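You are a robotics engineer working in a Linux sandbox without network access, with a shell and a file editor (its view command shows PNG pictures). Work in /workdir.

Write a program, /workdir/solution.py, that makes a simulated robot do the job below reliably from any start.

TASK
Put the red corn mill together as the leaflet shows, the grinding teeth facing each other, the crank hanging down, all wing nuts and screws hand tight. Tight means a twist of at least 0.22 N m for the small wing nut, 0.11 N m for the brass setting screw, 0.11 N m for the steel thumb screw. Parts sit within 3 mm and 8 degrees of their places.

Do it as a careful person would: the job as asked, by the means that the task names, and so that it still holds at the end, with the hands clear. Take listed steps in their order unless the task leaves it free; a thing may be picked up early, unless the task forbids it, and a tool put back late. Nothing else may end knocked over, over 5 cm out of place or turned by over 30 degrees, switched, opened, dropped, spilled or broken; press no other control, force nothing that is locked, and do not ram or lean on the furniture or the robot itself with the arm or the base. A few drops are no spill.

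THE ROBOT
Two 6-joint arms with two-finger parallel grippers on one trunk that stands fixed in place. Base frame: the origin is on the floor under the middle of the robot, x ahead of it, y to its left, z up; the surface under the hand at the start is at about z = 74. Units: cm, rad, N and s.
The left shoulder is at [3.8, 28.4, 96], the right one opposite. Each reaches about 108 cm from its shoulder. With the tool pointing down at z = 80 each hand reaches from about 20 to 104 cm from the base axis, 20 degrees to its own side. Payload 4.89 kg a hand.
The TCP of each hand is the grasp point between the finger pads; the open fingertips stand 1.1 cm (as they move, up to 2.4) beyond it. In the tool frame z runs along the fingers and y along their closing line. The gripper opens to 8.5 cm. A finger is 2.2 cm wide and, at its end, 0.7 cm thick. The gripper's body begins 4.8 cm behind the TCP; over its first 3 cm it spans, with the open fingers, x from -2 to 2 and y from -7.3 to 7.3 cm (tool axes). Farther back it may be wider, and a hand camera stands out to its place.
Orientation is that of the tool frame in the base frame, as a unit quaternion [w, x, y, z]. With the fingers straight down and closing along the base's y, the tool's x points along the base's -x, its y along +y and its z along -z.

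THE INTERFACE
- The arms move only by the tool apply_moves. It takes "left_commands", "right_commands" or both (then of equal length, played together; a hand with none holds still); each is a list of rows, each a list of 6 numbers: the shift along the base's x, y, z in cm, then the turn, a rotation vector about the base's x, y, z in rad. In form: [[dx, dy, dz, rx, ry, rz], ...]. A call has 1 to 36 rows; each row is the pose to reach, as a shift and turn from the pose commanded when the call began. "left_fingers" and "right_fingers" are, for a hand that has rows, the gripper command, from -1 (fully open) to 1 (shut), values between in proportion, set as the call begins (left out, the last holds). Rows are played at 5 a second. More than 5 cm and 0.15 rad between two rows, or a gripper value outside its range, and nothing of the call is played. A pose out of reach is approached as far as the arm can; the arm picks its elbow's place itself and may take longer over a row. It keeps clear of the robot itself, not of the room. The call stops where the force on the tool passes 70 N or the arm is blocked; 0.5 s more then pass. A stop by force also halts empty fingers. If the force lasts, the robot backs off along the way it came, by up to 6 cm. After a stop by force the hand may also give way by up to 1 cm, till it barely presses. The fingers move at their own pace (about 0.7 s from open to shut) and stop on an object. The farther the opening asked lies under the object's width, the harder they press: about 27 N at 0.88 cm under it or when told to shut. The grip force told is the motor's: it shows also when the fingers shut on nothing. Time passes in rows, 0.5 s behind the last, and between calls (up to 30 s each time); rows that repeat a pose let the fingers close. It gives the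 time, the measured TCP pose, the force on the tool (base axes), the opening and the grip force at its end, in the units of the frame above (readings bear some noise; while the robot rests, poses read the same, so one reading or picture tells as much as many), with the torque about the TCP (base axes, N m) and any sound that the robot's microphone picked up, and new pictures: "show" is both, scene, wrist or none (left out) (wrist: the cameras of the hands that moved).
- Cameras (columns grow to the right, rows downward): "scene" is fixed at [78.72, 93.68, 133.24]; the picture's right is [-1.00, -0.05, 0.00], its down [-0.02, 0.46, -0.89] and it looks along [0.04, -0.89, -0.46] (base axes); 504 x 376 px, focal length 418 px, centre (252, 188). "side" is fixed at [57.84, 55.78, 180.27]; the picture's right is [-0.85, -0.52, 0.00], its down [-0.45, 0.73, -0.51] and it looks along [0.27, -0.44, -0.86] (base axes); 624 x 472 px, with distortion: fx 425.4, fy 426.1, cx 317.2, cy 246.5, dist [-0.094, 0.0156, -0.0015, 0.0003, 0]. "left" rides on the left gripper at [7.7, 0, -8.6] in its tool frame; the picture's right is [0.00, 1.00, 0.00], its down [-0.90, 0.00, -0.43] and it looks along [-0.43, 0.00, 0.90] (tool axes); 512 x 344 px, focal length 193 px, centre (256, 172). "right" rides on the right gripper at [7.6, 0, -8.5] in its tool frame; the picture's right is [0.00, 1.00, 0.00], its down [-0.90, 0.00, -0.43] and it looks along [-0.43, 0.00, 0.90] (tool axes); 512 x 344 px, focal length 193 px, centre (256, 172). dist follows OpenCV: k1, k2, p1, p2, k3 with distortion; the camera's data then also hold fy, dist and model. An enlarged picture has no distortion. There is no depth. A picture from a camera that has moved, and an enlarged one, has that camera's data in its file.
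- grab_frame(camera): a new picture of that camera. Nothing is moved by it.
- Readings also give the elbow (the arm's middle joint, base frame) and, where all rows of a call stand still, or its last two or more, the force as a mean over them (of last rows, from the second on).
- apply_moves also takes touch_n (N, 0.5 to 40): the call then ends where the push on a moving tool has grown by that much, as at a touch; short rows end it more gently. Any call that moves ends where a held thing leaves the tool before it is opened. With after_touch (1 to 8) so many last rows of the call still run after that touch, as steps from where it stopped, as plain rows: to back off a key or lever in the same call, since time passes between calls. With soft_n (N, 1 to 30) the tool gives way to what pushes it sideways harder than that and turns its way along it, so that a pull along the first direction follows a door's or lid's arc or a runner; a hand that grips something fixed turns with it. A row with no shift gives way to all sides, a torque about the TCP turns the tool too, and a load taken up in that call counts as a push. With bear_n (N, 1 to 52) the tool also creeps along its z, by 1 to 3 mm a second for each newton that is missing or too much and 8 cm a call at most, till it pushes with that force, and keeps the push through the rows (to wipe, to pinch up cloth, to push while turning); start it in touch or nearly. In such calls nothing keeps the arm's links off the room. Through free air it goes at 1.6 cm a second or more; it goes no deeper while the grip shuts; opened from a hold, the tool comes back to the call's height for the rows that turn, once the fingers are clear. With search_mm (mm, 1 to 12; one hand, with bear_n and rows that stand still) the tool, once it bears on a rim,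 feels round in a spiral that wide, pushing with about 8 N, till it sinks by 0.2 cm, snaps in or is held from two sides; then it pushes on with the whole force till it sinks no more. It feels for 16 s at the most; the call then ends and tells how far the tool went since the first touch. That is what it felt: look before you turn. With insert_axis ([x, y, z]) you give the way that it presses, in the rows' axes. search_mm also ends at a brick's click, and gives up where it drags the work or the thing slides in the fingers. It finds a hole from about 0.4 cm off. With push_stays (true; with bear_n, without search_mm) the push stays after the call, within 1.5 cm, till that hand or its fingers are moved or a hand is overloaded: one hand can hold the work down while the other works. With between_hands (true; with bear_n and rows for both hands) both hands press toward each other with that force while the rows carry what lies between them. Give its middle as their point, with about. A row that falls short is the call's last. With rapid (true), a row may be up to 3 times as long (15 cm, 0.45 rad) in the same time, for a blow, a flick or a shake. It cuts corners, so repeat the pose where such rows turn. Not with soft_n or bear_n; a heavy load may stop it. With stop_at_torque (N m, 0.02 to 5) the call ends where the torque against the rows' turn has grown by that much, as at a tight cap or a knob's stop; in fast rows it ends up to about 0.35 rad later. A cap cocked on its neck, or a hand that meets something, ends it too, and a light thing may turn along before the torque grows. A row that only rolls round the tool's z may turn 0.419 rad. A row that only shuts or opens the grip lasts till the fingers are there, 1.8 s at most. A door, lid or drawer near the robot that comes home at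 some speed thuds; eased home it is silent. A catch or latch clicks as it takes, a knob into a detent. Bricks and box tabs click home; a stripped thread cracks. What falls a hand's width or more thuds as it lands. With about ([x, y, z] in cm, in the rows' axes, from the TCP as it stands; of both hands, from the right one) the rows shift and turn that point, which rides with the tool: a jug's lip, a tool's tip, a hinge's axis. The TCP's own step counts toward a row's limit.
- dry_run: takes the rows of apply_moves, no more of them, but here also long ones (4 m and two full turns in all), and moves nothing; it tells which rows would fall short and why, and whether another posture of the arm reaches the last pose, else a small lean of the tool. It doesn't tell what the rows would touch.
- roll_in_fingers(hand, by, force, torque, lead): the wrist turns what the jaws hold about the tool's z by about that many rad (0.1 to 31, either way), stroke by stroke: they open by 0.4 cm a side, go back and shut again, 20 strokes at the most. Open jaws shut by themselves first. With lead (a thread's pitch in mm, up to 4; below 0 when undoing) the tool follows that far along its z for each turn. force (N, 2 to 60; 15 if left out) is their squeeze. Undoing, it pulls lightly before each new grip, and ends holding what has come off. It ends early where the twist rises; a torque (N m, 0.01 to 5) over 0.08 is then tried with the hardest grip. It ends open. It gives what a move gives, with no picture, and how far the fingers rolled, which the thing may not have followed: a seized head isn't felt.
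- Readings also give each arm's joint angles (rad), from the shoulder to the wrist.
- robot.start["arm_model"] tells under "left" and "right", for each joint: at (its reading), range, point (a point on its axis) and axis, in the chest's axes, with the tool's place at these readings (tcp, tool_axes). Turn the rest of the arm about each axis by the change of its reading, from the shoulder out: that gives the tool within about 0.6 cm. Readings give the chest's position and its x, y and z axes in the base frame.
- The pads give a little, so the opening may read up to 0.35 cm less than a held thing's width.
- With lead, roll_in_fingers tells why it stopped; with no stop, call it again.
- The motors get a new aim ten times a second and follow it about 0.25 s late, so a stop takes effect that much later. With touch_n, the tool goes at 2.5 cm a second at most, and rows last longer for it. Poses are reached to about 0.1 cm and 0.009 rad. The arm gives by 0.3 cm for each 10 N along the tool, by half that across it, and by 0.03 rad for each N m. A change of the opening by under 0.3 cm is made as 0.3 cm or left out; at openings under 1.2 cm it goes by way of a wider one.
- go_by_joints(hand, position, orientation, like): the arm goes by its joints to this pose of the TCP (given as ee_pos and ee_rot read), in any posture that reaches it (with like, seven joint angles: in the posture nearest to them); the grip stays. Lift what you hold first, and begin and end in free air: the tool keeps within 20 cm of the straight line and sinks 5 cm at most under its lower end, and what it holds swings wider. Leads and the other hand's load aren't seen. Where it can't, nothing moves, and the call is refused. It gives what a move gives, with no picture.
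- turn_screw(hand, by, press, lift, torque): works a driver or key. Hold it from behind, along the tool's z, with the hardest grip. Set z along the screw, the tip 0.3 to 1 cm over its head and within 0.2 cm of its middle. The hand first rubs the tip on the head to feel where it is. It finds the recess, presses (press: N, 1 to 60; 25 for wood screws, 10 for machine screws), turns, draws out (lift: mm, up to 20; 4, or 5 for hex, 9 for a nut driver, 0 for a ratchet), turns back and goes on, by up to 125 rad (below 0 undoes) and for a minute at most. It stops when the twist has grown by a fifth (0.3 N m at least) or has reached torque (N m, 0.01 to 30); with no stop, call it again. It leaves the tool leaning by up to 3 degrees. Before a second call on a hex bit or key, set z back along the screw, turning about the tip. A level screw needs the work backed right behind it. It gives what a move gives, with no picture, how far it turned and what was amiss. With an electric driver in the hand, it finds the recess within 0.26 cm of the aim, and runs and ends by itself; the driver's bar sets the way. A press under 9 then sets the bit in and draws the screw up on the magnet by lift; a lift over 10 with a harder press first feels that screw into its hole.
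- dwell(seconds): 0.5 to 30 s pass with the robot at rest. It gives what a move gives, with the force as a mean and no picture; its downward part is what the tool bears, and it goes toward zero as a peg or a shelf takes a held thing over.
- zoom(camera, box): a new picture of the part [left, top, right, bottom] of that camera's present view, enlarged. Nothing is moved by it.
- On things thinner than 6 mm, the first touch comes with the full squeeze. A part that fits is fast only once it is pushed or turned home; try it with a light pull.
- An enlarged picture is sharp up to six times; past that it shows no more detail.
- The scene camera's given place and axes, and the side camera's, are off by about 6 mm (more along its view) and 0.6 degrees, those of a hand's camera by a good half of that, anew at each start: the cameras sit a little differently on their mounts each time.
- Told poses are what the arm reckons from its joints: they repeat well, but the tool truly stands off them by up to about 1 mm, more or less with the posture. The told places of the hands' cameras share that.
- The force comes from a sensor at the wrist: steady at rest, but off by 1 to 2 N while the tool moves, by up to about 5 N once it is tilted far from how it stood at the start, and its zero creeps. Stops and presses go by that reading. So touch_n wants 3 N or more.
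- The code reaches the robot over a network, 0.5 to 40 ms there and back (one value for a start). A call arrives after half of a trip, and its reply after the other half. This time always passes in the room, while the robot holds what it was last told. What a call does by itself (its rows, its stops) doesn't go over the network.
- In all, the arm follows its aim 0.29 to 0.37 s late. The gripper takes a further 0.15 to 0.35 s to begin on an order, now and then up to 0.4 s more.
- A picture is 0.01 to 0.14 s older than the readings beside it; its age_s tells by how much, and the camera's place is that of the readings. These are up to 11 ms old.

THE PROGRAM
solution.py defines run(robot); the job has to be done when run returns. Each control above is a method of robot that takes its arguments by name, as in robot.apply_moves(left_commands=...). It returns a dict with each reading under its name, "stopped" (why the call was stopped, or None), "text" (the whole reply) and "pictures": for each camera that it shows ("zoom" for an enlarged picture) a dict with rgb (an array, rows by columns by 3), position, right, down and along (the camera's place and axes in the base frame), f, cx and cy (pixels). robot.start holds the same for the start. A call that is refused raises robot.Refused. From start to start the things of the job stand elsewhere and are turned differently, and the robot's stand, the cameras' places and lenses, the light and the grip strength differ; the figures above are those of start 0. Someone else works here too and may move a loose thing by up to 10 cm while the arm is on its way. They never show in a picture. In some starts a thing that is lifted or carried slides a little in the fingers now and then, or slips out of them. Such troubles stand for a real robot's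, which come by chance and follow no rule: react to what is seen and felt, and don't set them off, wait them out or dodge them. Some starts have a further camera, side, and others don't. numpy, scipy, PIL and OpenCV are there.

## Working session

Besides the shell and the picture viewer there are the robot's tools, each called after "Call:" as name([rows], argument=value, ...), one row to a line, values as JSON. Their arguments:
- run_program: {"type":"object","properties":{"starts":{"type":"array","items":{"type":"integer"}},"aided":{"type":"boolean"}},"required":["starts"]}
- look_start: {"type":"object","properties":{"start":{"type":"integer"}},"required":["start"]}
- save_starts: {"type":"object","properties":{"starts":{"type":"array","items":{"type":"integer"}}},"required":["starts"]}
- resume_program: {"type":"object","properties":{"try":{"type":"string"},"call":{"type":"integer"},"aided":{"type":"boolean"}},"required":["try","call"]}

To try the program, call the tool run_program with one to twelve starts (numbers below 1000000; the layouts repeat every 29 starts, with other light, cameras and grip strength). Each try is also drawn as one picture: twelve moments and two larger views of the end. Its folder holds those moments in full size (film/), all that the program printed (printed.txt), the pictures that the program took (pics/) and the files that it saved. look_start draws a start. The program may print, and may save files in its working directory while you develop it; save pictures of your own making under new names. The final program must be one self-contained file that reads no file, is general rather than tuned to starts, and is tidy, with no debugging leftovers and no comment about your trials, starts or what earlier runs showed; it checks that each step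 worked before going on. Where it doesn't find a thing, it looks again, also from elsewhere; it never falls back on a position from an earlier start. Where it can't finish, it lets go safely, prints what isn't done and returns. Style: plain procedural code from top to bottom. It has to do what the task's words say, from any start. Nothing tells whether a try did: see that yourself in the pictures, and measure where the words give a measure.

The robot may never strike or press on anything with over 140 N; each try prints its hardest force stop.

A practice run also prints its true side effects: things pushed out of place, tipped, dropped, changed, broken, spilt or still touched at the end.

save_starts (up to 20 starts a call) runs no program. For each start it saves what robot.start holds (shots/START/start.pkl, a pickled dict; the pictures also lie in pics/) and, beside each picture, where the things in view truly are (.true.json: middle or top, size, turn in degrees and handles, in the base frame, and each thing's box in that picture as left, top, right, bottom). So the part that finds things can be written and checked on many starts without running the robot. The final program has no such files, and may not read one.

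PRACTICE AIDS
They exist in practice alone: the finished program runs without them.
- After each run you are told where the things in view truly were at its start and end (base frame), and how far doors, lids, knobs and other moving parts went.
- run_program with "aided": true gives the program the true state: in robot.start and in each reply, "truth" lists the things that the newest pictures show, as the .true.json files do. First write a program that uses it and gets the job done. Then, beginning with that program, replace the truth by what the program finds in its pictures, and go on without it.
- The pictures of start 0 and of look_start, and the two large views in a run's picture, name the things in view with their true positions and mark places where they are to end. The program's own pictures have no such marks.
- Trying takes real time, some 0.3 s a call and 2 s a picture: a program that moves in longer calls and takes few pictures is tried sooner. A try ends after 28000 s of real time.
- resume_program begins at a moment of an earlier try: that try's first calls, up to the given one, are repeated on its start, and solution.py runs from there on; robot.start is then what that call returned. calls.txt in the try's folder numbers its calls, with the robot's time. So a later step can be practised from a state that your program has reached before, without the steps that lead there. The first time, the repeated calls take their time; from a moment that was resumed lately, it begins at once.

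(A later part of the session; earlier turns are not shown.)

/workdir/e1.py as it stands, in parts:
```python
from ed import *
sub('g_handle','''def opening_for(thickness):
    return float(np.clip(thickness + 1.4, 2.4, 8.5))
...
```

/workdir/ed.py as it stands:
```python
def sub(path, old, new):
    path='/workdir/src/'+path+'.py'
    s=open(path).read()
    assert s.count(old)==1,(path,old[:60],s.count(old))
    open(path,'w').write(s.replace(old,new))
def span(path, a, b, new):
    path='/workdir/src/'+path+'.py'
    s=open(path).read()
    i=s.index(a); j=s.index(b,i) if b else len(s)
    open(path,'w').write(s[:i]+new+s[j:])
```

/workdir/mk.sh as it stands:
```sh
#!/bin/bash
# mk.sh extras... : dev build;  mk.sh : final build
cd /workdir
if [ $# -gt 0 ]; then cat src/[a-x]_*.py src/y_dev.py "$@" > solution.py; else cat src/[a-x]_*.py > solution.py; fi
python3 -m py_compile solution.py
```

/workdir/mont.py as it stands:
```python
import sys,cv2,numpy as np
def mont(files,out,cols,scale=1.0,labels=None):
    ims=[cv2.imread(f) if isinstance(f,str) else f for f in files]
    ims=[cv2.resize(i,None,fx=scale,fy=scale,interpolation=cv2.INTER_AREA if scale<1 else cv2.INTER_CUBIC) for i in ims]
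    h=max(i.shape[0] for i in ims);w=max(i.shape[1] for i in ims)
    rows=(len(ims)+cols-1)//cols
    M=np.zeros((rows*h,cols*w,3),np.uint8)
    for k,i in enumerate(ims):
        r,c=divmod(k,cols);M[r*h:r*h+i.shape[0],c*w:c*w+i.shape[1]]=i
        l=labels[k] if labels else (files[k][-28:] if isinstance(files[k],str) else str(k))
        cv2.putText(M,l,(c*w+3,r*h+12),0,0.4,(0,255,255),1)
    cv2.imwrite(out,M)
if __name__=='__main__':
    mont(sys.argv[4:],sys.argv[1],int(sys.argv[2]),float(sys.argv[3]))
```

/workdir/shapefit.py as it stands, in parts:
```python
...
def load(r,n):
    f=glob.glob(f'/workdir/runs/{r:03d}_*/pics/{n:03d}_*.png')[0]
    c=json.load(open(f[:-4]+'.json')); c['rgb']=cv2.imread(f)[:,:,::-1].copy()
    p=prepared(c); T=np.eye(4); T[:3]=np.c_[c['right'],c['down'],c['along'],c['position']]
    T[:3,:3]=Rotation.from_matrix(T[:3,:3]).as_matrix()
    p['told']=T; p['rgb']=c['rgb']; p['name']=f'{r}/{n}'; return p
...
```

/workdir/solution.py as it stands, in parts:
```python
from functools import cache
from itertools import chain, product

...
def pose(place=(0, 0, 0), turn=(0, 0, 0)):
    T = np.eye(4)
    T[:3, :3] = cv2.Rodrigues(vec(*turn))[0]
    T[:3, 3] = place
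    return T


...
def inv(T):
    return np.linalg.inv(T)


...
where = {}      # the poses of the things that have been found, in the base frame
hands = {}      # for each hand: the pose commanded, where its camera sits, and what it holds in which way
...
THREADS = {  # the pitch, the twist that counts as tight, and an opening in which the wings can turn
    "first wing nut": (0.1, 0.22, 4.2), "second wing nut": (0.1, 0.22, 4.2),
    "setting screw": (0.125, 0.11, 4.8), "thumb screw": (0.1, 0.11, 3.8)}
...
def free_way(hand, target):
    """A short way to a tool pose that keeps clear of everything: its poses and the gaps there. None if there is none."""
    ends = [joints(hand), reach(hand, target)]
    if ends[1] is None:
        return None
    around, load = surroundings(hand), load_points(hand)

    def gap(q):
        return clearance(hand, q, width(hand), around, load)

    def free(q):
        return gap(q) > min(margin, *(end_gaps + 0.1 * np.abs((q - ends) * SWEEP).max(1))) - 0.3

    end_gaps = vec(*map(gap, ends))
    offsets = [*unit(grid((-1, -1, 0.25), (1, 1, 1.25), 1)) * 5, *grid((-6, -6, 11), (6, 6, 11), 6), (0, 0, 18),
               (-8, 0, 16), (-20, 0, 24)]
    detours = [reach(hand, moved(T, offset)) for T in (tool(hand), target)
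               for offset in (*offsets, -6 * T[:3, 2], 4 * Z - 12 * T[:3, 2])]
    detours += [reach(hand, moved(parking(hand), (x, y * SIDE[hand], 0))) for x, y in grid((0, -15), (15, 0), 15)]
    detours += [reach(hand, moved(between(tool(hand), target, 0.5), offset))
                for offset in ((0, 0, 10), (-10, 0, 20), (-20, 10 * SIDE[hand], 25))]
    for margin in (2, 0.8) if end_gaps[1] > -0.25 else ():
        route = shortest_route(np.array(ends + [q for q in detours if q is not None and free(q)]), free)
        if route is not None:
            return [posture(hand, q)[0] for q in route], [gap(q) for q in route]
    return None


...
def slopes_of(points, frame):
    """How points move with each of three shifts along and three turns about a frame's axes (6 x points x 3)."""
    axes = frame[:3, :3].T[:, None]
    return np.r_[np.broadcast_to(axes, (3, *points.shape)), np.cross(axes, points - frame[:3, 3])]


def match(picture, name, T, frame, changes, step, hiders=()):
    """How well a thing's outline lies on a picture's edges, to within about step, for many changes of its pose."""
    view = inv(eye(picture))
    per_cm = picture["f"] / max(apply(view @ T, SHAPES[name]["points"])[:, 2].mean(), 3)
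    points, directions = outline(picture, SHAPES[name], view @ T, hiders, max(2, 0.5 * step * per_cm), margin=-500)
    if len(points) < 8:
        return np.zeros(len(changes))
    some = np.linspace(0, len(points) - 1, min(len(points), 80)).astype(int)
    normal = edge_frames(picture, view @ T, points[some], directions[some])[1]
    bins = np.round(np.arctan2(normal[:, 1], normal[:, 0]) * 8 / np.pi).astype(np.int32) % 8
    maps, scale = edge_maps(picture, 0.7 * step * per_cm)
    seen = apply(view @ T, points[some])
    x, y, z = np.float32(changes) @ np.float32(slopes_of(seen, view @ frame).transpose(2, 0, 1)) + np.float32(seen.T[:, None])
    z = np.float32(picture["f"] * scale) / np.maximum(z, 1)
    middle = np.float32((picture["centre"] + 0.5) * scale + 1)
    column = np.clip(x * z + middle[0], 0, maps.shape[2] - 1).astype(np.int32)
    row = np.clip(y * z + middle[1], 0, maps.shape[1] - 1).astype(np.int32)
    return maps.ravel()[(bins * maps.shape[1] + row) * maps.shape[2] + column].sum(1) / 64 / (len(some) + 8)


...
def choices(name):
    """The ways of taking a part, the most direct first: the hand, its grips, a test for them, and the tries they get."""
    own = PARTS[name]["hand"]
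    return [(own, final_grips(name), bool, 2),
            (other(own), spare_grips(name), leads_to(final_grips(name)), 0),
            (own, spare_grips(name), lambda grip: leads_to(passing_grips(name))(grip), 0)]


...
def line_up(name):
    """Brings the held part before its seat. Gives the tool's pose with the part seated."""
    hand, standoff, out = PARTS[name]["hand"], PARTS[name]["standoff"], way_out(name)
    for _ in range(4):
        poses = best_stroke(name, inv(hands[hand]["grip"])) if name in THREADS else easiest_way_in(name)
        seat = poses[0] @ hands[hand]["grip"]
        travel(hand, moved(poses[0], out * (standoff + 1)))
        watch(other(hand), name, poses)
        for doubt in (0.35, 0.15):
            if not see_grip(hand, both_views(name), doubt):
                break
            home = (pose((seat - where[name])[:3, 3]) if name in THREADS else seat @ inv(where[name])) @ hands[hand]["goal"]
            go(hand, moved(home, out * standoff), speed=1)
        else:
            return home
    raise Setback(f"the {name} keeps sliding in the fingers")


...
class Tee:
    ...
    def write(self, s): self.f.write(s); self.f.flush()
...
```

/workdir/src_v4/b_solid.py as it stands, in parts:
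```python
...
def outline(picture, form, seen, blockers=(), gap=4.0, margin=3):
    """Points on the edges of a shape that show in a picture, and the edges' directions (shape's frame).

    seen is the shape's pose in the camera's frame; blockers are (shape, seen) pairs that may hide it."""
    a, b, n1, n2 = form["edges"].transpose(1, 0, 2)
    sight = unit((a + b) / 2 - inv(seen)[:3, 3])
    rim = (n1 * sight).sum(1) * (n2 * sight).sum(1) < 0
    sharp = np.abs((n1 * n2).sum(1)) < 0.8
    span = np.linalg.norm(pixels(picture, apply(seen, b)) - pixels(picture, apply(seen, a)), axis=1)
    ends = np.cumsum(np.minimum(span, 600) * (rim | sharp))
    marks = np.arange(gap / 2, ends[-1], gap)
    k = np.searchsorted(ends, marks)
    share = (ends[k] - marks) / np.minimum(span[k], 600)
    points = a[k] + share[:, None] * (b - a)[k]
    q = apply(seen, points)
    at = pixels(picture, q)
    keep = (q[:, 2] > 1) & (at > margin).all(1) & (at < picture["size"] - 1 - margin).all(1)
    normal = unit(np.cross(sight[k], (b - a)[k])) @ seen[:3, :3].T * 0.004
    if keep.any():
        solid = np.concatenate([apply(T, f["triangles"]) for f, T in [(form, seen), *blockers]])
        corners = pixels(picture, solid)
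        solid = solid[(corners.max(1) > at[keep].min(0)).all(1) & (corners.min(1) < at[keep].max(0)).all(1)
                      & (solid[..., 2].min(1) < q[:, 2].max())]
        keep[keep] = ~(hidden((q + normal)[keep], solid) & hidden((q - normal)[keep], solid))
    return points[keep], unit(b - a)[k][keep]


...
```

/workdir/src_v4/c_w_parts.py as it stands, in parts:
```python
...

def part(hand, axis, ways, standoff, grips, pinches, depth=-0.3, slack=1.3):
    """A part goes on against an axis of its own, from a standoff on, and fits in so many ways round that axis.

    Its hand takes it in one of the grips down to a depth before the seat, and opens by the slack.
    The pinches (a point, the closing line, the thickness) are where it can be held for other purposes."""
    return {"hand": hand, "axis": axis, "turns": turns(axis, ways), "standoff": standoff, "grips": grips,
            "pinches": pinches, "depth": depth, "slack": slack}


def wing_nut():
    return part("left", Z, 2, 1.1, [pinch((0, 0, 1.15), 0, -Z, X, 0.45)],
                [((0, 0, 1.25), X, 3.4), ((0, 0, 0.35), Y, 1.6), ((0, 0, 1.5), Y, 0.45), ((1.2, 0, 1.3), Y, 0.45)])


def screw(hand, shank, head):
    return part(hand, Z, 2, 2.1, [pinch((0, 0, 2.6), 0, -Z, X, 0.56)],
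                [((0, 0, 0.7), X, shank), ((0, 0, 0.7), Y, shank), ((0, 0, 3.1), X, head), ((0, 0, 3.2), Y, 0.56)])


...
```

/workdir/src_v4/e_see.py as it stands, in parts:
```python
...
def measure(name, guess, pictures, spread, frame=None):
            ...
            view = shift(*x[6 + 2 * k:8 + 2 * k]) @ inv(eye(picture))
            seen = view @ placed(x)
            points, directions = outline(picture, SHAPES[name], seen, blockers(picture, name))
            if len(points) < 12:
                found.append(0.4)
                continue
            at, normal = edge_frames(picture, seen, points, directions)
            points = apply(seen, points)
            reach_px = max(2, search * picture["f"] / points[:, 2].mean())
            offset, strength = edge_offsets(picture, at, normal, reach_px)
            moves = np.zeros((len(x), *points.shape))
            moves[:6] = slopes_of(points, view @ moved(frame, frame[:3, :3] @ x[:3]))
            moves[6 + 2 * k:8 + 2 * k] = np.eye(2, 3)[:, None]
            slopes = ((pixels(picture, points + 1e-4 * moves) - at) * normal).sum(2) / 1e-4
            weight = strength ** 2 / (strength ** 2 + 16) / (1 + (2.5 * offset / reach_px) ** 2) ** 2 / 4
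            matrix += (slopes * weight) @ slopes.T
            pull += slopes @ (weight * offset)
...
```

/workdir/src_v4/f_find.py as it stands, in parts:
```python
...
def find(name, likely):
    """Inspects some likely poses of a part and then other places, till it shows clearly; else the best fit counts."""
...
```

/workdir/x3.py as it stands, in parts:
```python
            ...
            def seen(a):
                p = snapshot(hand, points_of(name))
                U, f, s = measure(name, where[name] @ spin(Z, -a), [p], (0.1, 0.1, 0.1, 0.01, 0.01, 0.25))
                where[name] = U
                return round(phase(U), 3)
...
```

```bash
cd /workdir; python3 - <<'EOF'
from ed import *
sub('d_arm', '"""A short way to a tool pose that keeps clear of everything: its poses and the gaps there. None if there is none."""',
    '"""A short way to a tool pose that keeps clear of everything: its poses and the gaps there, or None."""')
sub('e_see', '''    x, y, z = np.float32(changes) @ np.float32(slopes_of(seen, view @ frame).transpose(2, 0, 1)) + np.float32(seen.T[:, None])
''', '''    slopes = slopes_of(seen, view @ frame).transpose(2, 0, 1)
    x, y, z = np.float32(changes) @ np.float32(slopes) + np.float32(seen.T[:, None])
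''')
sub('g_handle', '"""The ways of taking a part, the most direct first: the hand, its grips, a test for them, and the tries they get."""',
    '"""The ways of taking a part, the most direct first: the hand, its grips, a test for them, and their tries.\n\n    A grip with tries left will do to put the part on; at 0 or -1 it is handed over, and below that put down."""')
sub('h_fit', '''            home = (pose((seat - where[name])[:3, 3]) if name in THREADS else seat @ inv(where[name])) @ hands[hand]["goal"]
''', '''            to_seat = pose((seat - where[name])[:3, 3]) if name in THREADS else seat @ inv(where[name])
            home = to_seat @ hands[hand]["goal"]
''')
sub('a_math', 'from functools import cache\n', '''"""Puts the corn mill together.

The mill and its parts are found by fitting the outlines of simple solid models to the hand cameras' pictures.
Each part is then gripped, lined up while both cameras watch, pushed or screwed home by feel, and measured again.
After a setback the part is looked for anew and its step is done over. Lengths are in cm.
"""
from functools import cache
''')
import glob
files = sorted(glob.glob('src/[a-x]_*.py'))
for i, f in enumerate(files):
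    s = open(f).read().strip('\n') + '\n'
    if i < len(files) - 1: s += '\n\n'
    open(f, 'w').write(s)
EOF
./mk.sh; python3 - <<'EOF'
import ast, re
s = open('/workdir/solution.py').read()
t = ast.parse(s)
names = []
for n in t.body:
    if isinstance(n, (ast.FunctionDef, ast.ClassDef)): names.append(n.name)
    elif isinstance(n, ast.Assign):
        for x in n.targets:
            names += [y.id for y in ast.walk(x) if isinstance(y, ast.Name)]
    elif isinstance(n, (ast.Import, ast.ImportFrom)): names += [a.asname or a.name for a in n.names]
loads = [n.id for n in ast.walk(t) if isinstance(n, ast.Name) and isinstance(n.ctx, ast.Load)]
print('unused', [n for n in names if n not in loads]); print('dups', {n for n in names if names.count(n) > 1})
for f in [n for n in t.body if isinstance(n, ast.FunctionDef)]:
    st = {n.id for n in ast.walk(f) if isinstance(n, ast.Name) and isinstance(n.ctx, ast.Store)} | {a.arg for a in f.args.args}
    ld = {n.id for n in ast.walk(f) if isinstance(n, ast.Name) and isinstance(n.ctx, ast.Load)}
    if st - ld - {'_'}: print(f.name, 'unused', st - ld - {'_'})
    if st & set(names): print(f.name, 'shadows', st & set(names))
print([i + 1 for i, l in enumerate(s.split('\n')) if len(l) > 120], len(s.split('\n')), len(s))
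print(re.findall(r'\n\n\n\n', s).__len__())
print([l for l in s.split('\n') if 'print(' in l])
EOF
grep -n "open(\|truth\|pickle" solution.py; tail -c 300 solution.py
```

```text
unused ['run']
dups set()
spin shadows {'angle'}
prism shadows {'outline'}
outline shadows {'blockers'}
edge_offsets shadows {'grid', 'reach'}
auger_solids shadows {'turns'}
gripper_gaps shadows {'near'}
rough_grips shadows {'roll'}
easiest_way_in shadows {'part'}
set_on shadows {'part'}
[] 1938 91965
0
['            print(f"the {name} takes a twist of {felt:.2f} N m")', '            print(f"setback: {trouble}")', '    print("not put on: " + ", ".join(left_to_do) if left_to_do else "the mill is put together")']
        while left_to_do and persist(lambda again: assemble(left_to_do[0], again), 10):
            left_to_do.pop(0)
    if left_to_do:
        persist(lambda _: recover(), 1)
    persist(clear_away, 3)
    print("not put on: " + ", ".join(left_to_do) if left_to_do else "the mill is put together")
```

```bash
cd /workdir; python3 - <<'EOF'
import re
def rename(file, func, old, new):
    p = f'src/{file}.py'; s = open(p).read()
    a = s.index(f'def {func}('); b = s.find('\n\n\n', a); b = len(s) if b < 0 else b
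    body = s[a:b]; out = []; 
    parts = body.split('"""')
    for i, part in enumerate(parts):
        out.append(part if i % 2 else re.sub(rf'(?<![\w."]){old}(?![\w"])', new, part))
    s = s[:a] + '"""'.join(out) + s[b:]
    open(p, 'w').write(s); print('"""'.join(out)); print()
rename('a_math', 'spin', 'angle', 'by')
rename('b_solid', 'prism', 'outline', 'corners')
rename('b_solid', 'outline', 'blockers', 'hiders')
rename('b_solid', 'edge_offsets', 'grid', 'taps')
rename('b_solid', 'edge_offsets', 'reach', 'reach_px')
rename('c_things', 'auger_solids', 'turns', 'laps')
rename('d_arm', 'gripper_gaps', 'near', 'local')
rename('g_handle', 'rough_grips', 'roll', 'rolled')
from ed import *
sub('b_solid', "blockers are (shape, seen) pairs", "hiders are (shape, seen) pairs")
s = open('src/c_w_parts.py').read()
s = s.replace('def part(hand', 'def handling(hand').replace('return part("left"', 'return handling("left"').replace('return part(hand', 'return handling(hand')
print([l for l in s.split('\n') if ' part("' in l])
EOF
```

```text
def spin(axis, by):
    return pose(turn=np.asarray(axis, float) * by)

def prism(axis, corners, low, high):
    corners = np.asarray(corners, float)
    middle = np.broadcast_to(corners.mean(0), corners.shape)
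    return loft([middle, corners, corners, middle], [low, low, high, high], axis)

def outline(picture, form, seen, hiders=(), gap=4.0, margin=3):
    """Points on the edges of a shape that show in a picture, and the edges' directions (shape's frame).

    seen is the shape's pose in the camera's frame; blockers are (shape, seen) pairs that may hide it."""
    a, b, n1, n2 = form["edges"].transpose(1, 0, 2)
    sight = unit((a + b) / 2 - inv(seen)[:3, 3])
    rim = (n1 * sight).sum(1) * (n2 * sight).sum(1) < 0
    sharp = np.abs((n1 * n2).sum(1)) < 0.8
    span = np.linalg.norm(pixels(picture, apply(seen, b)) - pixels(picture, apply(seen, a)), axis=1)
    ends = np.cumsum(np.minimum(span, 600) * (rim | sharp))
    marks = np.arange(gap / 2, ends[-1], gap)
    k = np.searchsorted(ends, marks)
    share = (ends[k] - marks) / np.minimum(span[k], 600)
    points = a[k] + share[:, None] * (b - a)[k]
    q = apply(seen, points)
    at = pixels(picture, q)
    keep = (q[:, 2] > 1) & (at > margin).all(1) & (at < picture["size"] - 1 - margin).all(1)
    normal = unit(np.cross(sight[k], (b - a)[k])) @ seen[:3, :3].T * 0.004
    if keep.any():
        solid = np.concatenate([apply(T, f["triangles"]) for f, T in [(form, seen), *hiders]])
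        corners = pixels(picture, solid)
        solid = solid[(corners.max(1) > at[keep].min(0)).all(1) & (corners.min(1) < at[keep].max(0)).all(1)
                      & (solid[..., 2].min(1) < q[:, 2].max())]
        keep[keep] = ~(hidden((q + normal)[keep], solid) & hidden((q - normal)[keep], solid))
    return points[keep], unit(b - a)[k][keep]

def edge_offsets(picture, at, normal, reach):
    """How far along each normal the likeliest colour edge lies (pixels), and how strong it is."""
    n = int(np.ceil(reach)) + 2
    steps = np.arange(-n, n + 1.0)
    taps = (at[:, None, None] + steps[:, None, None] * normal[:, None, None]
            + np.arange(-2.0, 3)[:, None] * (normal[:, ::-1] * (1, -1))[:, None, None])
    taps = taps.reshape(len(at), -1, 2).astype(np.float32)
    colour = cv2.remap(picture["image"], taps, None, cv2.INTER_LINEAR, borderMode=cv2.BORDER_REPLICATE)
    colour = colour.reshape(len(at), len(steps), 5, 3).mean(2)
    g = np.linalg.norm(colour[:, 2:] - colour[:, :-2], axis=2)
    left, mid, right = g[:, :-2], g[:, 1:-1], g[:, 2:]
    merit = (mid >= left) * (mid > right) * mid / (mid + 8) * np.exp(-(steps[2:-2] / reach) ** 2)
    rows, best = np.arange(len(at)), merit.argmax(1)
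    left, mid, right = left[rows, best], mid[rows, best], right[rows, best]
    fine = np.clip(0.5 * (right - left) / np.maximum(2 * mid - left - right, 1e-6), -0.5, 0.5)
    return steps[2:-2][best] + fine, mid * (merit.max(1) > 0)

def edge_offsets(picture, at, normal, reach_px):
    """How far along each normal the likeliest colour edge lies (pixels), and how strong it is."""
    n = int(np.ceil(reach_px)) + 2
    steps = np.arange(-n, n + 1.0)
    taps = (at[:, None, None] + steps[:, None, None] * normal[:, None, None]
            + np.arange(-2.0, 3)[:, None] * (normal[:, ::-1] * (1, -1))[:, None, None])
    taps = taps.reshape(len(at), -1, 2).astype(np.float32)
    colour = cv2.remap(picture["image"], taps, None, cv2.INTER_LINEAR, borderMode=cv2.BORDER_REPLICATE)
    colour = colour.reshape(len(at), len(steps), 5, 3).mean(2)
    g = np.linalg.norm(colour[:, 2:] - colour[:, :-2], axis=2)
    left, mid, right = g[:, :-2], g[:, 1:-1], g[:, 2:]
    merit = (mid >= left) * (mid > right) * mid / (mid + 8) * np.exp(-(steps[2:-2] / reach_px) ** 2)
    rows, best = np.arange(len(at)), merit.argmax(1)
    left, mid, right = left[rows, best], mid[rows, best], right[rows, best]
    fine = np.clip(0.5 * (right - left) / np.maximum(2 * mid - left - right, 1e-6), -0.5, 0.5)
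    return steps[2:-2][best] + fine, mid * (merit.max(1) > 0)

def auger_solids():
    laps = np.linspace(0, 4.25, 103)[:, None]
    radius, side = vec(1.11, 1.99, 1.99, 1.11), vec(-0.31, -0.2, 0.2, 0.31)
    flights = np.stack([radius * np.sin(2 * np.pi * laps), -9.7 + 2.15 * laps + side,
                        radius * np.cos(2 * np.pi * laps)], -1)
    return [flights, lathe(1, (0, -17.35), (-0.32, -17.35), (-0.563, -16.75), (-0.563, -14.55), (0.8, -14.55),
                           (0.8, -11.32), (1.11, -11.32), (1.99, -10.43), (1.99, -10.13), (1.21, -10.13),
                           (1.21, -0.34), (1.99, -0.34), (1.99, 0), (-0.804, 0), (-0.804, 1.56), (-0.52, 2.12),
                           (0.5, 2.12), (0.5, 3.34), (0.4, 3.44), (0, 3.44))]

def gripper_gaps(T, opening, points):
    """How far each of some points lies outside a gripper."""
    boxes, local = gripper_boxes(opening), apply(inv(T), points)
    local[:, 1] = np.abs(local[:, 1])
    outside = np.maximum(boxes[..., 0] - local[:, None], local[:, None] - boxes[..., 1])
    return (np.linalg.norm(np.maximum(outside, 0), axis=2) + np.minimum(outside.max(2), 0)).min(1)

def rough_grips(name):
    """Grips on any bit of a resting part that has two opposite sides; they only do to move it to a better place."""
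    points, grips = SHAPES[name]["points"], []
    for lean, around, rolled in product((0, 0.35, 0.7, 1), turns(Z, 8), turns(Z, 12)):
        frame = inv(where[name]) @ pose(middle_of(name, where[name])) @ around @ spin(X, np.pi - lean) @ rolled
        x, y, z = apply(inv(frame), points).T
        for middle, depth in product(np.linspace(x.min(), x.max(), 5), (0.5, 0.9, 1.4)):
            strip = np.abs(x - middle) < 1.1
            tips = z[strip].min(initial=99) + depth
            held = strip & (z < tips)
            firm = held & (z < tips - 0.25) & (np.abs(x - middle) < 0.9)
            if firm.any() and np.ptp(y[held]) < min(np.ptp(y[firm]) + 0.1, 7.5):
                sides = [np.c_[x, z][held & (np.abs(y - end) < 0.1)].mean(0) for end in (y[held].min(), y[held].max())]
                thickness, skew = np.ptp(y[held]), np.linalg.norm(sides[0] - sides[1])
                if thickness > 0.3 and skew < 0.5 * thickness:
                    T = frame @ shift(middle, y[held].min() + thickness / 2, tips - fingertip(thickness))
                    grips.append((T, thickness, 0.5 * depth - skew - 0.2 * abs(middle)))
    return grips

['    "ring": part("left", Y, 1, 1.3, leaning((0, 0.39, 0), -3.3, Y, (-38, -45, -32), (-X, X), 0.8),', '    "auger": part("left", Y, 4, 18.3, leaning((0, -4.86, 0), 1.2, X, (-15, -22), (Y,), 3.98),', '    "disc": part("left", Y, 4, 3.8, leaning((0, 2.05, 0), 0.9, X, (-35, -42), (Y,), 3.18)', '    "thimble": part("left", Z, 12, 1.7, upright(0.2, (15, 25, 35, 45, 60), 2) + upright(0.85, (0,), 2)[:1],', '    "yoke": part("left", Y, 2, 2.1, leaning((0, 0.195, 0), -0.2, Y, (-20, -28), (-X, X), 1.41),', '    "collar": part("right", Z, 12, 4.2, upright(0.08, (8, 18, 30, 42), 2.78), [((0, 0, 0.45), X, 2.78)]),', '    "crank": part("right", -Y, 1, 3.3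, leaning((0, 0, -5), 0.7, Y, (-60, -66), (-Z,), 0.8),', '    "guard": part("left", Z, 1, 2.3, leaning((0, 2.4, 1.4), 0, X, (-20, -28), (Y,), 1.05),', '    "hopper": part("right", Z, 12, 2.3, leaning((0, 6, 10), 0.7, Y, (0, 25, -25), (X, -X), 0.35),', '    "cover": part("right", Z, 12, 1.5, leaning((0, 0, 2.5), 0, Y, (35, -35, 42, -42), (X,), 2.5),']
```

```bash
cd /workdir; sed -i 's/def part(hand/def rule(hand/; s/ part("/ rule("/; s/return part(hand/return rule(hand/' src/c_w_parts.py; grep -n "rule(\| part(" src/*.py | cut -c1-90; ./mk.sh; python3 - <<'EOF'
import ast, builtins, importlib.util, time
s = open('/workdir/solution.py').read()
t = ast.parse(s)
spec = importlib.util.spec_from_file_location('sol', '/workdir/solution.py'); m = importlib.util.module_from_spec(spec); t0 = time.time(); spec.loader.exec_module(m); print(time.time() - t0)
for f in [n for n in t.body if isinstance(n, ast.FunctionDef)]:
    st = {n.id for n in ast.walk(f) if isinstance(n, ast.Name) and isinstance(n.ctx, ast.Store)} | {a.arg for a in ast.walk(f) if isinstance(a, ast.arg)} | {n.name for n in ast.walk(f) if isinstance(n, (ast.FunctionDef, ast.ExceptHandler))}
    ld = {n.id for n in ast.walk(f) if isinstance(n, ast.Name) and isinstance(n.ctx, ast.Load)}
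    bad = [n for n in ld - st if not hasattr(m, n) and not hasattr(builtins, n)]
    if bad: print(f.name, 'undefined', bad)
print([i + 1 for i, l in enumerate(s.split('\n')) if len(l) > 120])
EOF
cp solution.py good_v4_candidate.py
```

```text
src/c_w_parts.py:31:def rule(hand, axis, ways, standoff, grips, pinches, depth=-0.3, slack
src/c_w_parts.py:41:    return rule("left", Z, 2, 1.1, [pinch((0, 0, 1.15), 0, -Z, X, 0.45
src/c_w_parts.py:46:    return rule(hand, Z, 2, 2.1, [pinch((0, 0, 2.6), 0, -Z, X, 0.56)],
src/c_w_parts.py:51:    "ring": rule("left", Y, 1, 1.3, leaning((0, 0.39, 0), -3.3, Y, (-3
src/c_w_parts.py:54:    "auger": rule("left", Y, 4, 18.3, leaning((0, -4.86, 0), 1.2, X, (
src/c_w_parts.py:56:    "disc": rule("left", Y, 4, 3.8, leaning((0, 2.05, 0), 0.9, X, (-35
src/c_w_parts.py:61:    "thimble": rule("left", Z, 12, 1.7, upright(0.2, (15, 25, 35, 45, 
src/c_w_parts.py:63:    "yoke": rule("left", Y, 2, 2.1, leaning((0, 0.195, 0), -0.2, Y, (-
src/c_w_parts.py:68:    "collar": rule("right", Z, 12, 4.2, upright(0.08, (8, 18, 30, 42),
src/c_w_parts.py:69:    "crank": rule("right", -Y, 1, 3.3, leaning((0, 0, -5), 0.7, Y, (-6
src/c_w_parts.py:72:    "guard": rule("left", Z, 1, 2.3, leaning((0, 2.4, 1.4), 0, X, (-20
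src/c_w_parts.py:76:    "hopper": rule("right", Z, 12, 2.3, leaning((0, 6, 10), 0.7, Y, (0
src/c_w_parts.py:78:    "cover": rule("right", Z, 12, 1.5, leaning((0, 0, 2.5), 0, Y, (35,
0.6081604957580566
[]
```

Call:
run_program(starts=[20,21,22,23])

```text
start 20: the program ran to its end; ended at 1606 s after 765 calls; force stops 0; side effects: none; picture: runs/044_start20/film.png
truly, at the start (base frame, cm): notched grinding ring middle [80.5, 34.9, 79.0], turned 90.0 degrees; feed auger middle [70.2, 27.4, 77.8], turned 0.0 degrees; hubbed grinding disc middle [80.5, 28.6, 79.1], turned 90.0 degrees; brass thrust thimble middle [68.7, -1.3, 75.8], turned -98.0 degrees; bridge yoke middle [84.0, 20.2, 76.1], turned 91.0 degrees; brass shaft collar middle [78.4, -6.2, 75.4], turned -54.0 degrees; mill crank middle [73.2, -30.1, 75.4], turned -87.0 degrees; arched plate guard middle [70.5, 5.0, 77.6], turned -90.0 degrees; funnel hopper middle [75.1, -45.8, 79.4], turned -86.0 degrees; wooden hopper cover middle [92.8, -35.3, 76.0], turned -87.0 degrees; small wing nut middle [87.9, 28.7, 75.9], turned -77.0 degrees; small wing nut middle [91.5, 30.3, 75.9], turned -85.0 degrees; brass setting screw middle [91.5, 24.2, 77.2], turned -90.0 degrees; steel thumb screw middle [70.5, -14.5, 77.2], turned -90.0 degrees
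truly, at the end (base frame, cm): notched grinding ring middle [85.5, -0.1, 90.4], turned 95.0 degrees; feed auger middle [85.5, -6.6, 90.4], turned 175.0 degrees; hubbed grinding disc middle [85.6, 1.4, 90.4], turned 176.0 degrees; brass thrust thimble middle [85.5, 3.3, 90.4], turned -2.0 degrees; bridge yoke middle [85.5, 5.0, 90.4], turned -167.0 degrees; brass shaft collar middle [85.5, -13.8, 90.4], turned 179.0 degrees; mill crank middle [85.4, -18.5, 84.7], turned -93.0 degrees; arched plate guard middle [85.5, -0.5, 95.1], turned -90.0 degrees; funnel hopper middle [85.5, -6.0, 99.3], turned 3.0 degrees; wooden hopper cover middle [85.4, -6.1, 105.9], turned -4.0 degrees; small wing nut middle [91.1, 6.2, 90.5], turned 180.0 degrees; small wing nut middle [79.9, 6.2, 90.5], turned 0.0 degrees; brass setting screw middle [85.5, 6.1, 90.4], turned -180.0 degrees; steel thumb screw middle [85.4, -15.5, 93.1], turned -48.0 degrees
the first wing nut takes a twist of 0.49 N m
the second wing nut takes a twist of 0.47 N m
the first wing nut takes a twist of 0.54 N m
the setting screw takes a twist of 0.50 N m
the thumb screw takes a twist of 0.26 N m
the mill is put together

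start 21: the program ran to its end; ended at 71 s after 116 calls; force stops 0; side effects: none; picture: runs/044_start21/film.png
truly, at the start (base frame, cm): notched grinding ring middle [80.5, 14.9, 79.0], turned 90.0 degrees; feed auger middle [70.2, 7.4, 77.8], turned 0.0 degrees; hubbed grinding disc middle [80.5, 8.6, 79.1], turned 90.0 degrees; brass thrust thimble middle [82.2, -18.8, 75.8], turned -96.0 degrees; bridge yoke middle [81.1, 5.1, 76.1], turned 91.0 degrees; brass shaft collar middle [70.5, -29.4, 75.4], turned -88.0 degrees; mill crank middle [73.3, -44.2, 75.4], turned -96.0 degrees; arched plate guard middle [70.5, -15.0, 77.6], turned -90.0 degrees; funnel hopper middle [69.1, -66.7, 79.4], turned -85.0 degrees; wooden hopper cover middle [91.3, -61.4, 76.0], turned -72.0 degrees; small wing nut middle [87.9, 12.4, 75.9], turned -103.0 degrees; small wing nut middle [91.5, 10.2, 75.9], turned -90.0 degrees; brass setting screw middle [91.5, 4.2, 77.2], turned -90.0 degrees; steel thumb screw middle [70.5, -34.5, 77.2], turned -90.0 degrees
truly, at the end (base frame, cm): notched grinding ring middle [80.5, 14.9, 79.0], turned 90.0 degrees; feed auger middle [70.2, 7.4, 77.8], turned 0.0 degrees; hubbed grinding disc middle [80.5, 8.6, 79.1], turned 90.0 degrees; brass thrust thimble middle [82.2, -18.8, 75.8], turned -96.0 degrees; bridge yoke middle [81.1, 5.1, 76.1], turned 91.0 degrees; brass shaft collar middle [70.5, -29.4, 75.4], turned -88.0 degrees; mill crank middle [73.3, -44.2, 75.4], turned -96.0 degrees; arched plate guard middle [70.5, -15.0, 77.6], turned -90.0 degrees; funnel hopper middle [69.1, -66.7, 79.4], turned -85.0 degrees; wooden hopper cover middle [91.3, -61.4, 76.0], turned -72.0 degrees; small wing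 nut middle [87.9, 12.4, 75.9], turned -103.0 degrees; small wing nut middle [91.5, 10.2, 75.9], turned -90.0 degrees; brass setting screw middle [91.5, 4.2, 77.2], turned -90.0 degrees; steel thumb screw middle [70.5, -34.5, 77.2], turned -90.0 degrees
setback: the left hand finds no place to look from
setback: the left hand finds no place to look from
not put on: ring, auger, disc, thimble, yoke, first wing nut, second wing nut, setting screw, collar, crank, thumb screw, guard, hopper, cover

start 22: the program ran to its end; ended at 1652 s after 774 calls; force stops 0; side effects: none; picture: runs/044_start22/film.png
truly, at the start (base frame, cm): notched grinding ring middle [80.5, 34.9, 79.0], turned 90.0 degrees; feed auger middle [70.2, 27.4, 77.8], turned 0.0 degrees; hubbed grinding disc middle [80.5, 28.6, 79.1], turned 90.0 degrees; brass thrust thimble middle [75.7, -9.6, 75.8], turned -70.0 degrees; bridge yoke middle [80.6, 22.8, 76.1], turned 93.0 degrees; brass shaft collar middle [69.7, -5.9, 75.4], turned -106.0 degrees; mill crank middle [69.9, -25.4, 75.4], turned -77.0 degrees; arched plate guard middle [70.5, 5.0, 77.6], turned -90.0 degrees; funnel hopper middle [68.3, -43.8, 79.4], turned -96.0 degrees; wooden hopper cover middle [95.8, -29.3, 76.0], turned -104.0 degrees; small wing nut middle [87.4, 36.8, 75.9], turned -71.0 degrees; small wing nut middle [90.0, 31.1, 75.9], turned -84.0 degrees; brass setting screw middle [91.5, 24.2, 77.2], turned -90.0 degrees; steel thumb screw middle [70.5, -14.5, 77.2], turned -90.0 degrees
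truly, at the end (base frame, cm): notched grinding ring middle [85.5, -0.1, 90.4], turned 175.0 degrees; feed auger middle [85.5, -6.6, 90.4], turned 176.0 degrees; hubbed grinding disc middle [85.5, 1.4, 90.4], turned 177.0 degrees; brass thrust thimble middle [85.5, 3.3, 90.4], turned 0.0 degrees; bridge yoke middle [85.5, 5.0, 90.4], turned -168.0 degrees; brass shaft collar middle [85.5, -13.8, 90.4], turned 0.0 degrees; mill crank middle [85.4, -18.7, 84.7], turned -93.0 degrees; arched plate guard middle [85.5, -0.5, 95.1], turned -90.0 degrees; funnel hopper middle [85.5, -6.0, 99.3], turned -2.0 degrees; wooden hopper cover middle [85.4, -6.0, 105.9], turned -166.0 degrees; small wing nut middle [79.9, 6.2, 90.5], turned 0.0 degrees; small wing nut middle [91.1, 6.2, 90.5], turned 0.0 degrees; brass setting screw middle [85.5, 6.1, 90.4], turned -180.0 degrees; steel thumb screw middle [85.4, -15.7, 93.1], turned -48.0 degrees
the first wing nut takes a twist of 0.49 N m
setback: the second wing nut has not caught its thread
the second wing nut takes a twist of 0.54 N m
the first wing nut takes a twist of 0.52 N m
the setting screw takes a twist of 0.25 N m
the thumb screw takes a twist of 0.38 N m
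the mill is put together

start 23: the program ran to its end; ended at 1640 s after 769 calls; force stops 0; side effects: none; picture: runs/044_start23/film.png
truly, at the start (base frame, cm): notched grinding ring middle [80.5, 34.9, 79.0], turned 90.0 degrees; feed auger middle [70.2, 27.4, 77.8], turned 0.0 degrees; hubbed grinding disc middle [80.5, 28.6, 79.1], turned 90.0 degrees; brass thrust thimble middle [81.8, 3.8, 75.8], turned -66.0 degrees; bridge yoke middle [81.1, 22.8, 76.1], turned 88.0 degrees; brass shaft collar middle [77.9, -12.5, 75.4], turned -93.0 degrees; mill crank middle [72.3, -28.4, 75.4], turned -93.0 degrees; arched plate guard middle [70.5, 5.0, 77.6], turned -90.0 degrees; funnel hopper middle [68.7, -44.9, 79.4], turned -78.0 degrees; wooden hopper cover middle [95.9, -27.2, 76.0], turned -78.0 degrees; small wing nut middle [89.7, 35.4, 75.9], turned -98.0 degrees; small wing nut middle [87.9, 30.3, 75.9], turned -95.0 degrees; brass setting screw middle [91.5, 24.2, 77.2], turned -90.0 degrees; steel thumb screw middle [70.5, -14.5, 77.2], turned -90.0 degrees
truly, at the end (base frame, cm): notched grinding ring middle [85.5, -0.1, 90.4], turned 86.0 degrees; feed auger middle [85.5, -6.5, 90.4], turned 167.0 degrees; hubbed grinding disc middle [85.6, 1.5, 90.4], turned 168.0 degrees; brass thrust thimble middle [85.5, 3.4, 90.4], turned -1.0 degrees; bridge yoke middle [85.5, 5.0, 90.4], turned -165.0 degrees; brass shaft collar middle [85.5, -13.8, 90.4], turned 180.0 degrees; mill crank middle [85.3, -18.5, 84.7], turned -93.0 degrees; arched plate guard middle [85.5, -0.5, 95.1], turned -90.0 degrees; funnel hopper middle [85.5, -6.0, 99.3], turned 13.0 degrees; wooden hopper cover middle [85.5, -5.9, 105.9], turned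 -78.0 degrees; small wing nut middle [79.9, 6.2, 90.5], turned 180.0 degrees; small wing nut middle [91.1, 6.2, 90.5], turned 180.0 degrees; brass setting screw middle [85.5, 6.1, 90.4], turned -180.0 degrees; steel thumb screw middle [85.4, -15.5, 93.1], turned 133.0 degrees
setback: the yoke is not where it was
the first wing nut takes a twist of 0.50 N m
the second wing nut takes a twist of 0.49 N m
the first wing nut takes a twist of 0.56 N m
the setting screw takes a twist of 0.37 N m
the thumb screw takes a twist of 0.46 N m
the mill is put together
```

```bash
cd /workdir; ls runs/044_start21 runs/044_start21/pics | head -30; ls shots; tail -20 runs/044_start21/calls.txt; python3 - <<'EOF'
import pickle, glob, json
for d in sorted(glob.glob('/workdir/shots/*/start.pkl'), key=lambda p: int(p.split('/')[-2])):
    s = pickle.load(open(d, 'rb'))
    fs = glob.glob(d.replace('start.pkl', 'pics/*scene*.true.json')) + glob.glob(d.replace('start.pkl', '*scene*.true.json'))
    t = json.load(open(fs[0])) if fs else []
    t = t if isinstance(t, list) else t.get('things', t)
    r = [x for x in t if 'auger' in x['name']]
    print(d.split('/')[-2], s['chest position'], s['left_ee_pos'], s['right_ee_pos'], r[0].get('centre') or r[0] if r else None, list(s['pictures']))
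EOF
```

```text
runs/044_start21:
calls.txt
film
film.png
pics
printed.txt
solution.py

runs/044_start21/pics:
000_left.json
000_left.png
000_right.json
000_right.png
000_scene.json
000_scene.png
000_side.json
000_side.png
006_zoom.json
006_zoom.png
007_zoom.json
007_zoom.png
008_zoom.json
008_zoom.png
009_zoom.json
009_zoom.png
010_zoom.json
010_zoom.png
011_zoom.json
011_zoom.png
012_zoom.json
0
1
10
11
12
13
14
15
16
17
18
19
2
3
4
5
6
7
8
9
97 50.5 s zoom
98 50.5 s zoom
99 50.5 s zoom
100 50.5 s zoom
101 50.6 s zoom
102 50.6 s zoom
103 50.7 s zoom
104 50.7 s zoom
105 50.7 s zoom
106 50.8 s zoom
107 50.8 s zoom
108 50.8 s zoom
109 50.9 s zoom
110 50.9 s zoom
111 50.9 s zoom
112 50.9 s zoom
113 51.0 s zoom
114 62.9 s dwell
115 67.0 s apply_moves
116 71.1 s apply_moves
0 [0.0, -0.0, 96.0] [51.99, 21.01, 113.61] [58.3, -22.24, 112.12] [70.2, 27.4, 77.8] ['scene', 'right', 'left', 'side']
1 [-0.01, -0.01, 95.99] [62.08, 31.39, 114.51] [63.08, -25.81, 112.32] [70.2, 27.4, 77.8] ['scene', 'right', 'left', 'side']
2 [-0.0, -0.01, 95.99] [54.36, 25.15, 118.9] [52.96, -18.4, 117.96] [70.2, 27.4, 77.8] ['scene', 'right', 'left', 'side']
3 [-0.01, -0.02, 96.0] [53.87, 15.69, 117.94] [49.67, -26.01, 112.13] [70.2, 27.4, 77.8] ['scene', 'right', 'left', 'side']
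4 [-0.01, 0.0, 96.0] [52.78, 19.05, 118.84] [51.31, -22.57, 116.71] [70.2, 27.4, 77.8] ['scene', 'right', 'left', 'side']
5 [0.02, -0.01, 96.0] [51.65, 21.89, 114.28] [66.62, -29.02, 108.29] [70.2, 27.4, 77.8] ['scene', 'right', 'left', 'side']
6 [0.0, -0.01, 96.0] [53.4, 17.02, 115.43] [53.12, -17.87, 115.9] [70.2, 27.4, 77.8] ['scene', 'right', 'left', 'side']
7 [-0.0, -0.01, 96.0] [53.02, 18.27, 114.93] [54.54, -25.66, 108.98] [70.2, 27.4, 77.8] ['scene', 'right', 'left', 'side']
8 [-0.01, 0.01, 96.01] [54.64, 29.51, 109.12] [53.1, -18.08, 110.55] [70.2, 27.4, 77.8] ['scene', 'right', 'left', 'side']
9 [0.01, -0.0, 96.0] [55.39, 22.58, 113.89] [52.74, -19.02, 117.73] [70.2, 27.4, 77.8] ['scene', 'right', 'left', 'side']
10 [-0.01, 0.0, 96.0] [51.04, 23.18, 111.8] [51.17, -22.74, 116.78] [70.2, 27.4, 77.8] ['scene', 'right', 'left', 'side']
11 [-0.0, -0.01, 96.0] [50.54, 24.22, 113.14] [57.85, -29.18, 118.22] [70.2, 27.4, 77.8] ['scene', 'right', 'left', 'side']
12 [0.01, 0.02, 95.99] [56.33, 19.7, 110.3] [57.31, -23.05, 111.61] [70.2, 27.4, 77.8] ['scene', 'right', 'left', 'side']
13 [0.01, -0.01, 95.99] [51.12, 23.12, 115.73] [52.52, -28.48, 115.18] [70.2, 27.4, 77.8] ['scene', 'right', 'left', 'side']
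14 [-0.0, 0.01, 95.99] [51.49, 22.33, 117.75] [56.52, -23.76, 111.44] [70.2, 27.4, 77.8] ['scene', 'right', 'left', 'side']
15 [-0.02, 0.0, 96.0] [50.7, 23.99, 113.36] [65.0, -34.64, 108.98] [70.2, 27.4, 77.8] ['scene', 'right', 'left', 'side']
16 [-0.02, 0.0, 95.99] [51.49, 22.16, 108.57] [61.43, -30.67, 115.88] [70.2, 27.4, 77.8] ['scene', 'right', 'left', 'side']
17 [0.02, 0.02, 96.01] [51.0, 23.29, 108.31] [50.44, -24.4, 117.57] [70.2, 27.4, 77.8] ['scene', 'right', 'left', 'side']
18 [-0.01, -0.01, 96.0] [52.14, 20.49, 110.53] [49.44, -26.39, 118.8] [70.2, 27.4, 77.8] ['scene', 'right', 'left', 'side']
19 [0.01, 0.0, 95.99] [59.3, 19.87, 112.66] [50.87, -23.56, 114.87] [70.2, 27.4, 77.8] ['scene', 'right', 'left', 'side']
```

View /workdir/runs/044_start21/film.png

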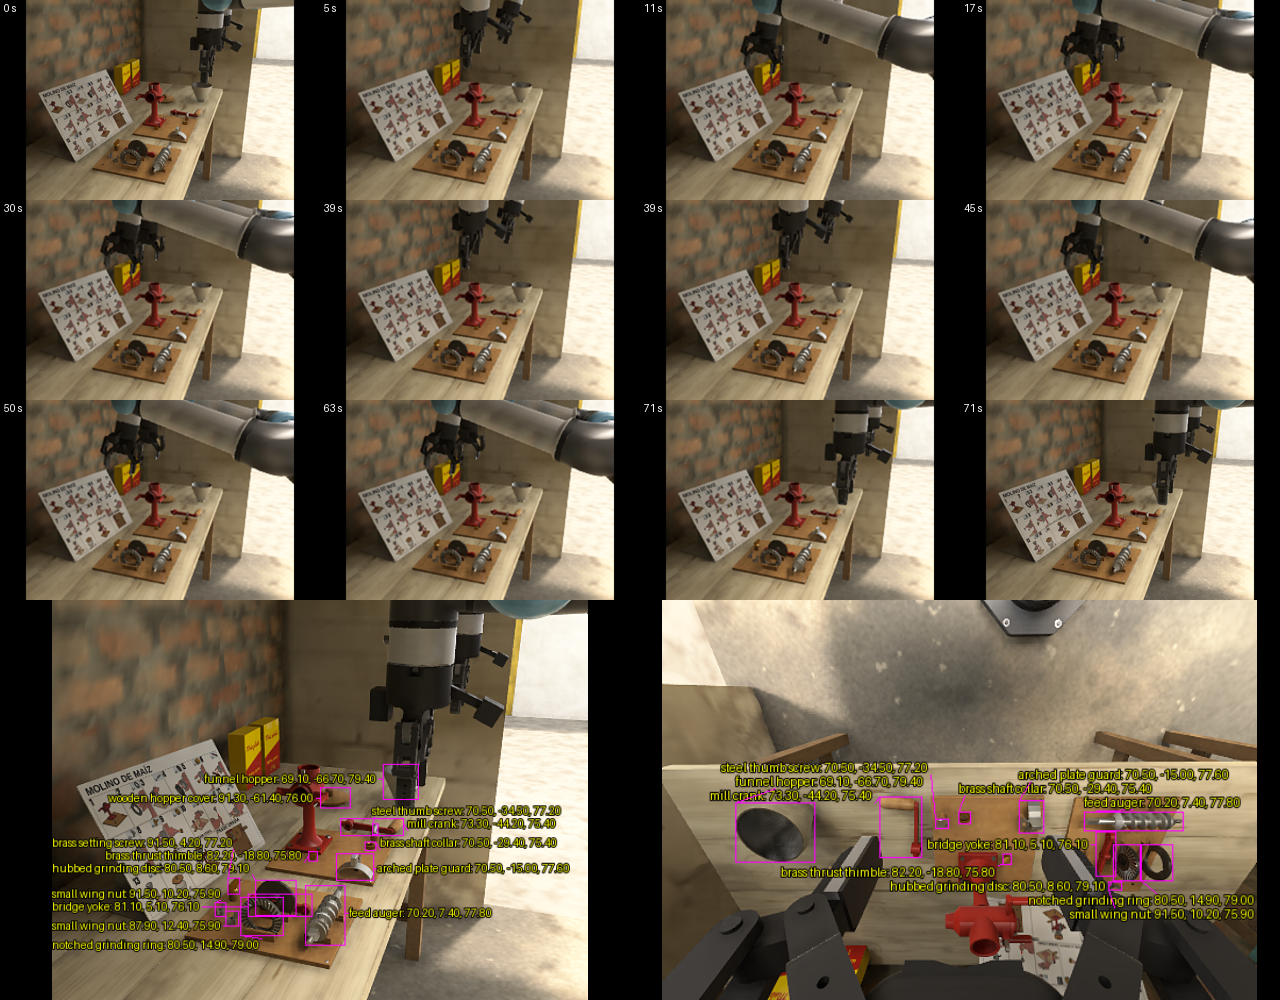

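```bash
cd /workdir; cat ol.py; python3 - <<'EOF'
import pickle
s = pickle.load(open('/workdir/shots/0/start.pkl', 'rb'))
for j in s['arm_model']['left']['joints'] if 'joints' in s['arm_model']['left'] else s['arm_model']['left']: print(j)
EOF
```

```text
# offline helpers on the current sources
import glob,json,sys,types,subprocess,os
for f in sorted(glob.glob('/workdir/src/[a-y]_*.py')):
    if 'b_old' not in f: exec(open(f).read())
from mont import mont
def rundir(r): return glob.glob(f'/workdir/runs/{r:03d}_*')[0] if isinstance(r,int) else f'/workdir/runs/{r[0]:03d}_start{r[1]}'
def ostate(r,tag):
    st=pickle.load(open(f'{rundir(r)}/state_{tag}.pkl','rb')); where.clear(); where.update(st['where']); hands.update(st['hands']); link.update({'tried':[],**st['link']})
    link['robot']=types.SimpleNamespace(start=st['start']); readings.update(st['start']); readings.update(st.get('readings',{})); return st
def opic(r,n,hand,w=8.5):
    f=glob.glob(f'{rundir(r)}/pics/{n:03d}_*.png')[0]
    raw=json.load(open(f[:-4]+'.json')); raw['rgb']=cv2.imread(f)[:,:,::-1].copy()
    boxes = gripper_boxes(w + 0.1)[:7]
    fingers = shape(*[solid for box in boxes for solid in mirrored(block(*box), 1)])
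    return {**prepared(raw), "hand": hand, "told": told_pose(raw),"grippers": [(fingers, inv(hands[hand]["mount"] @ hands[hand]["lens"]))],'age':raw.get('age_s')}
os.makedirs('/workdir/v/o',exist_ok=True); os.chdir('/workdir/v/o')
def opanos(r):
    st=ostate(r,'cal'); pics=[]
    for p in link['pics']:
        pics.append({**p, **prepared({'rgb':p['rgb'],'f':p['f'],'cx':p['centre'][0]+.5,'cy':p['centre'][1]+.5})})
    return pics

import re
def zooms(d):
    calls=[int(l.split()[0]) for l in open(d+'/calls.txt') if l.split()[-1] in('zoom',)]
    files=sorted(glob.glob(d+'/pics/*_zoom.png'))
    return dict(zip(calls[-len(files):],files))
def pic_of(f,hand,w=8.5):
    raw=json.load(open(f[:-4]+'.json')); raw['rgb']=cv2.imread(f)[:,:,::-1].copy()
    return {**prepared(raw),"hand":hand,"told":told_pose(raw),"grippers":[(gripper_shape(round(w+.1,1),7), inv(hands[hand]["mount"] @ hands[hand]["lens"]))]}
def nums(s): return vec(*map(float,s.split()))
def panos(d):
    """groups of zoom pictures taken from one camera pose: list of (last call, hand, files)"""
    out=[]
    for n,f in sorted((int(os.path.basename(f).split('_')[0]),f) for f in glob.glob(d+'/pics/*_zoom.png')):
        j=json.load(open(f[:-4]+'.json')); key=(tuple(np.round(j['position'],1)),round(j['f']))
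        if out and out[-1][3]==key and n==out[-1][0]+1: out[-1][0]=n; out[-1][2].append((f,j))
        else: out.append([n,'left' if j['position'][1]>0 else 'right',[(f,j)],key])
    return [o for o in out if abs(o[2][0][1]['f']-772)<40 and o[2][0][1]['position'][2]>105]
def pano_pic(o,w=8.5):
    tiles=o[2]; cxs=sorted({round(j['cx']) for f,j in tiles},reverse=True); nc=len(cxs)
    ims=[cv2.imread(f)[:,:,::-1] for f,j in tiles]
    raw={**tiles[0][1],'rgb':np.vstack([np.hstack(ims[k:k+nc]) for k in range(0,len(ims),nc)])}; hand=o[1]
    return {**prepared(raw),"hand":hand,"told":told_pose(raw),"grippers":[(gripper_shape(round(w+.1,1),7), inv(hands[hand]["mount"] @ hands[hand]["lens"]))]}
at
range
point
axis
slides
tcp
tool_axes
```

Call:
save_starts(starts=[21,50,79,29,30,49])

```text
shots/21: start.pkl, pics/000_scene.true.json, pics/000_right.true.json, pics/000_left.true.json, pics/000_side.true.json
shots/50: start.pkl, pics/000_scene.true.json, pics/000_right.true.json, pics/000_left.true.json, pics/000_side.true.json
shots/79: start.pkl, pics/000_scene.true.json, pics/000_right.true.json, pics/000_left.true.json, pics/000_side.true.json
shots/29: start.pkl, pics/000_scene.true.json, pics/000_right.true.json, pics/000_left.true.json, pics/000_side.true.json
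shots/30: start.pkl, pics/000_scene.true.json, pics/000_right.true.json, pics/000_left.true.json, pics/000_side.true.json
shots/49: start.pkl, pics/000_scene.true.json, pics/000_right.true.json, pics/000_left.true.json, pics/000_side.true.json
```

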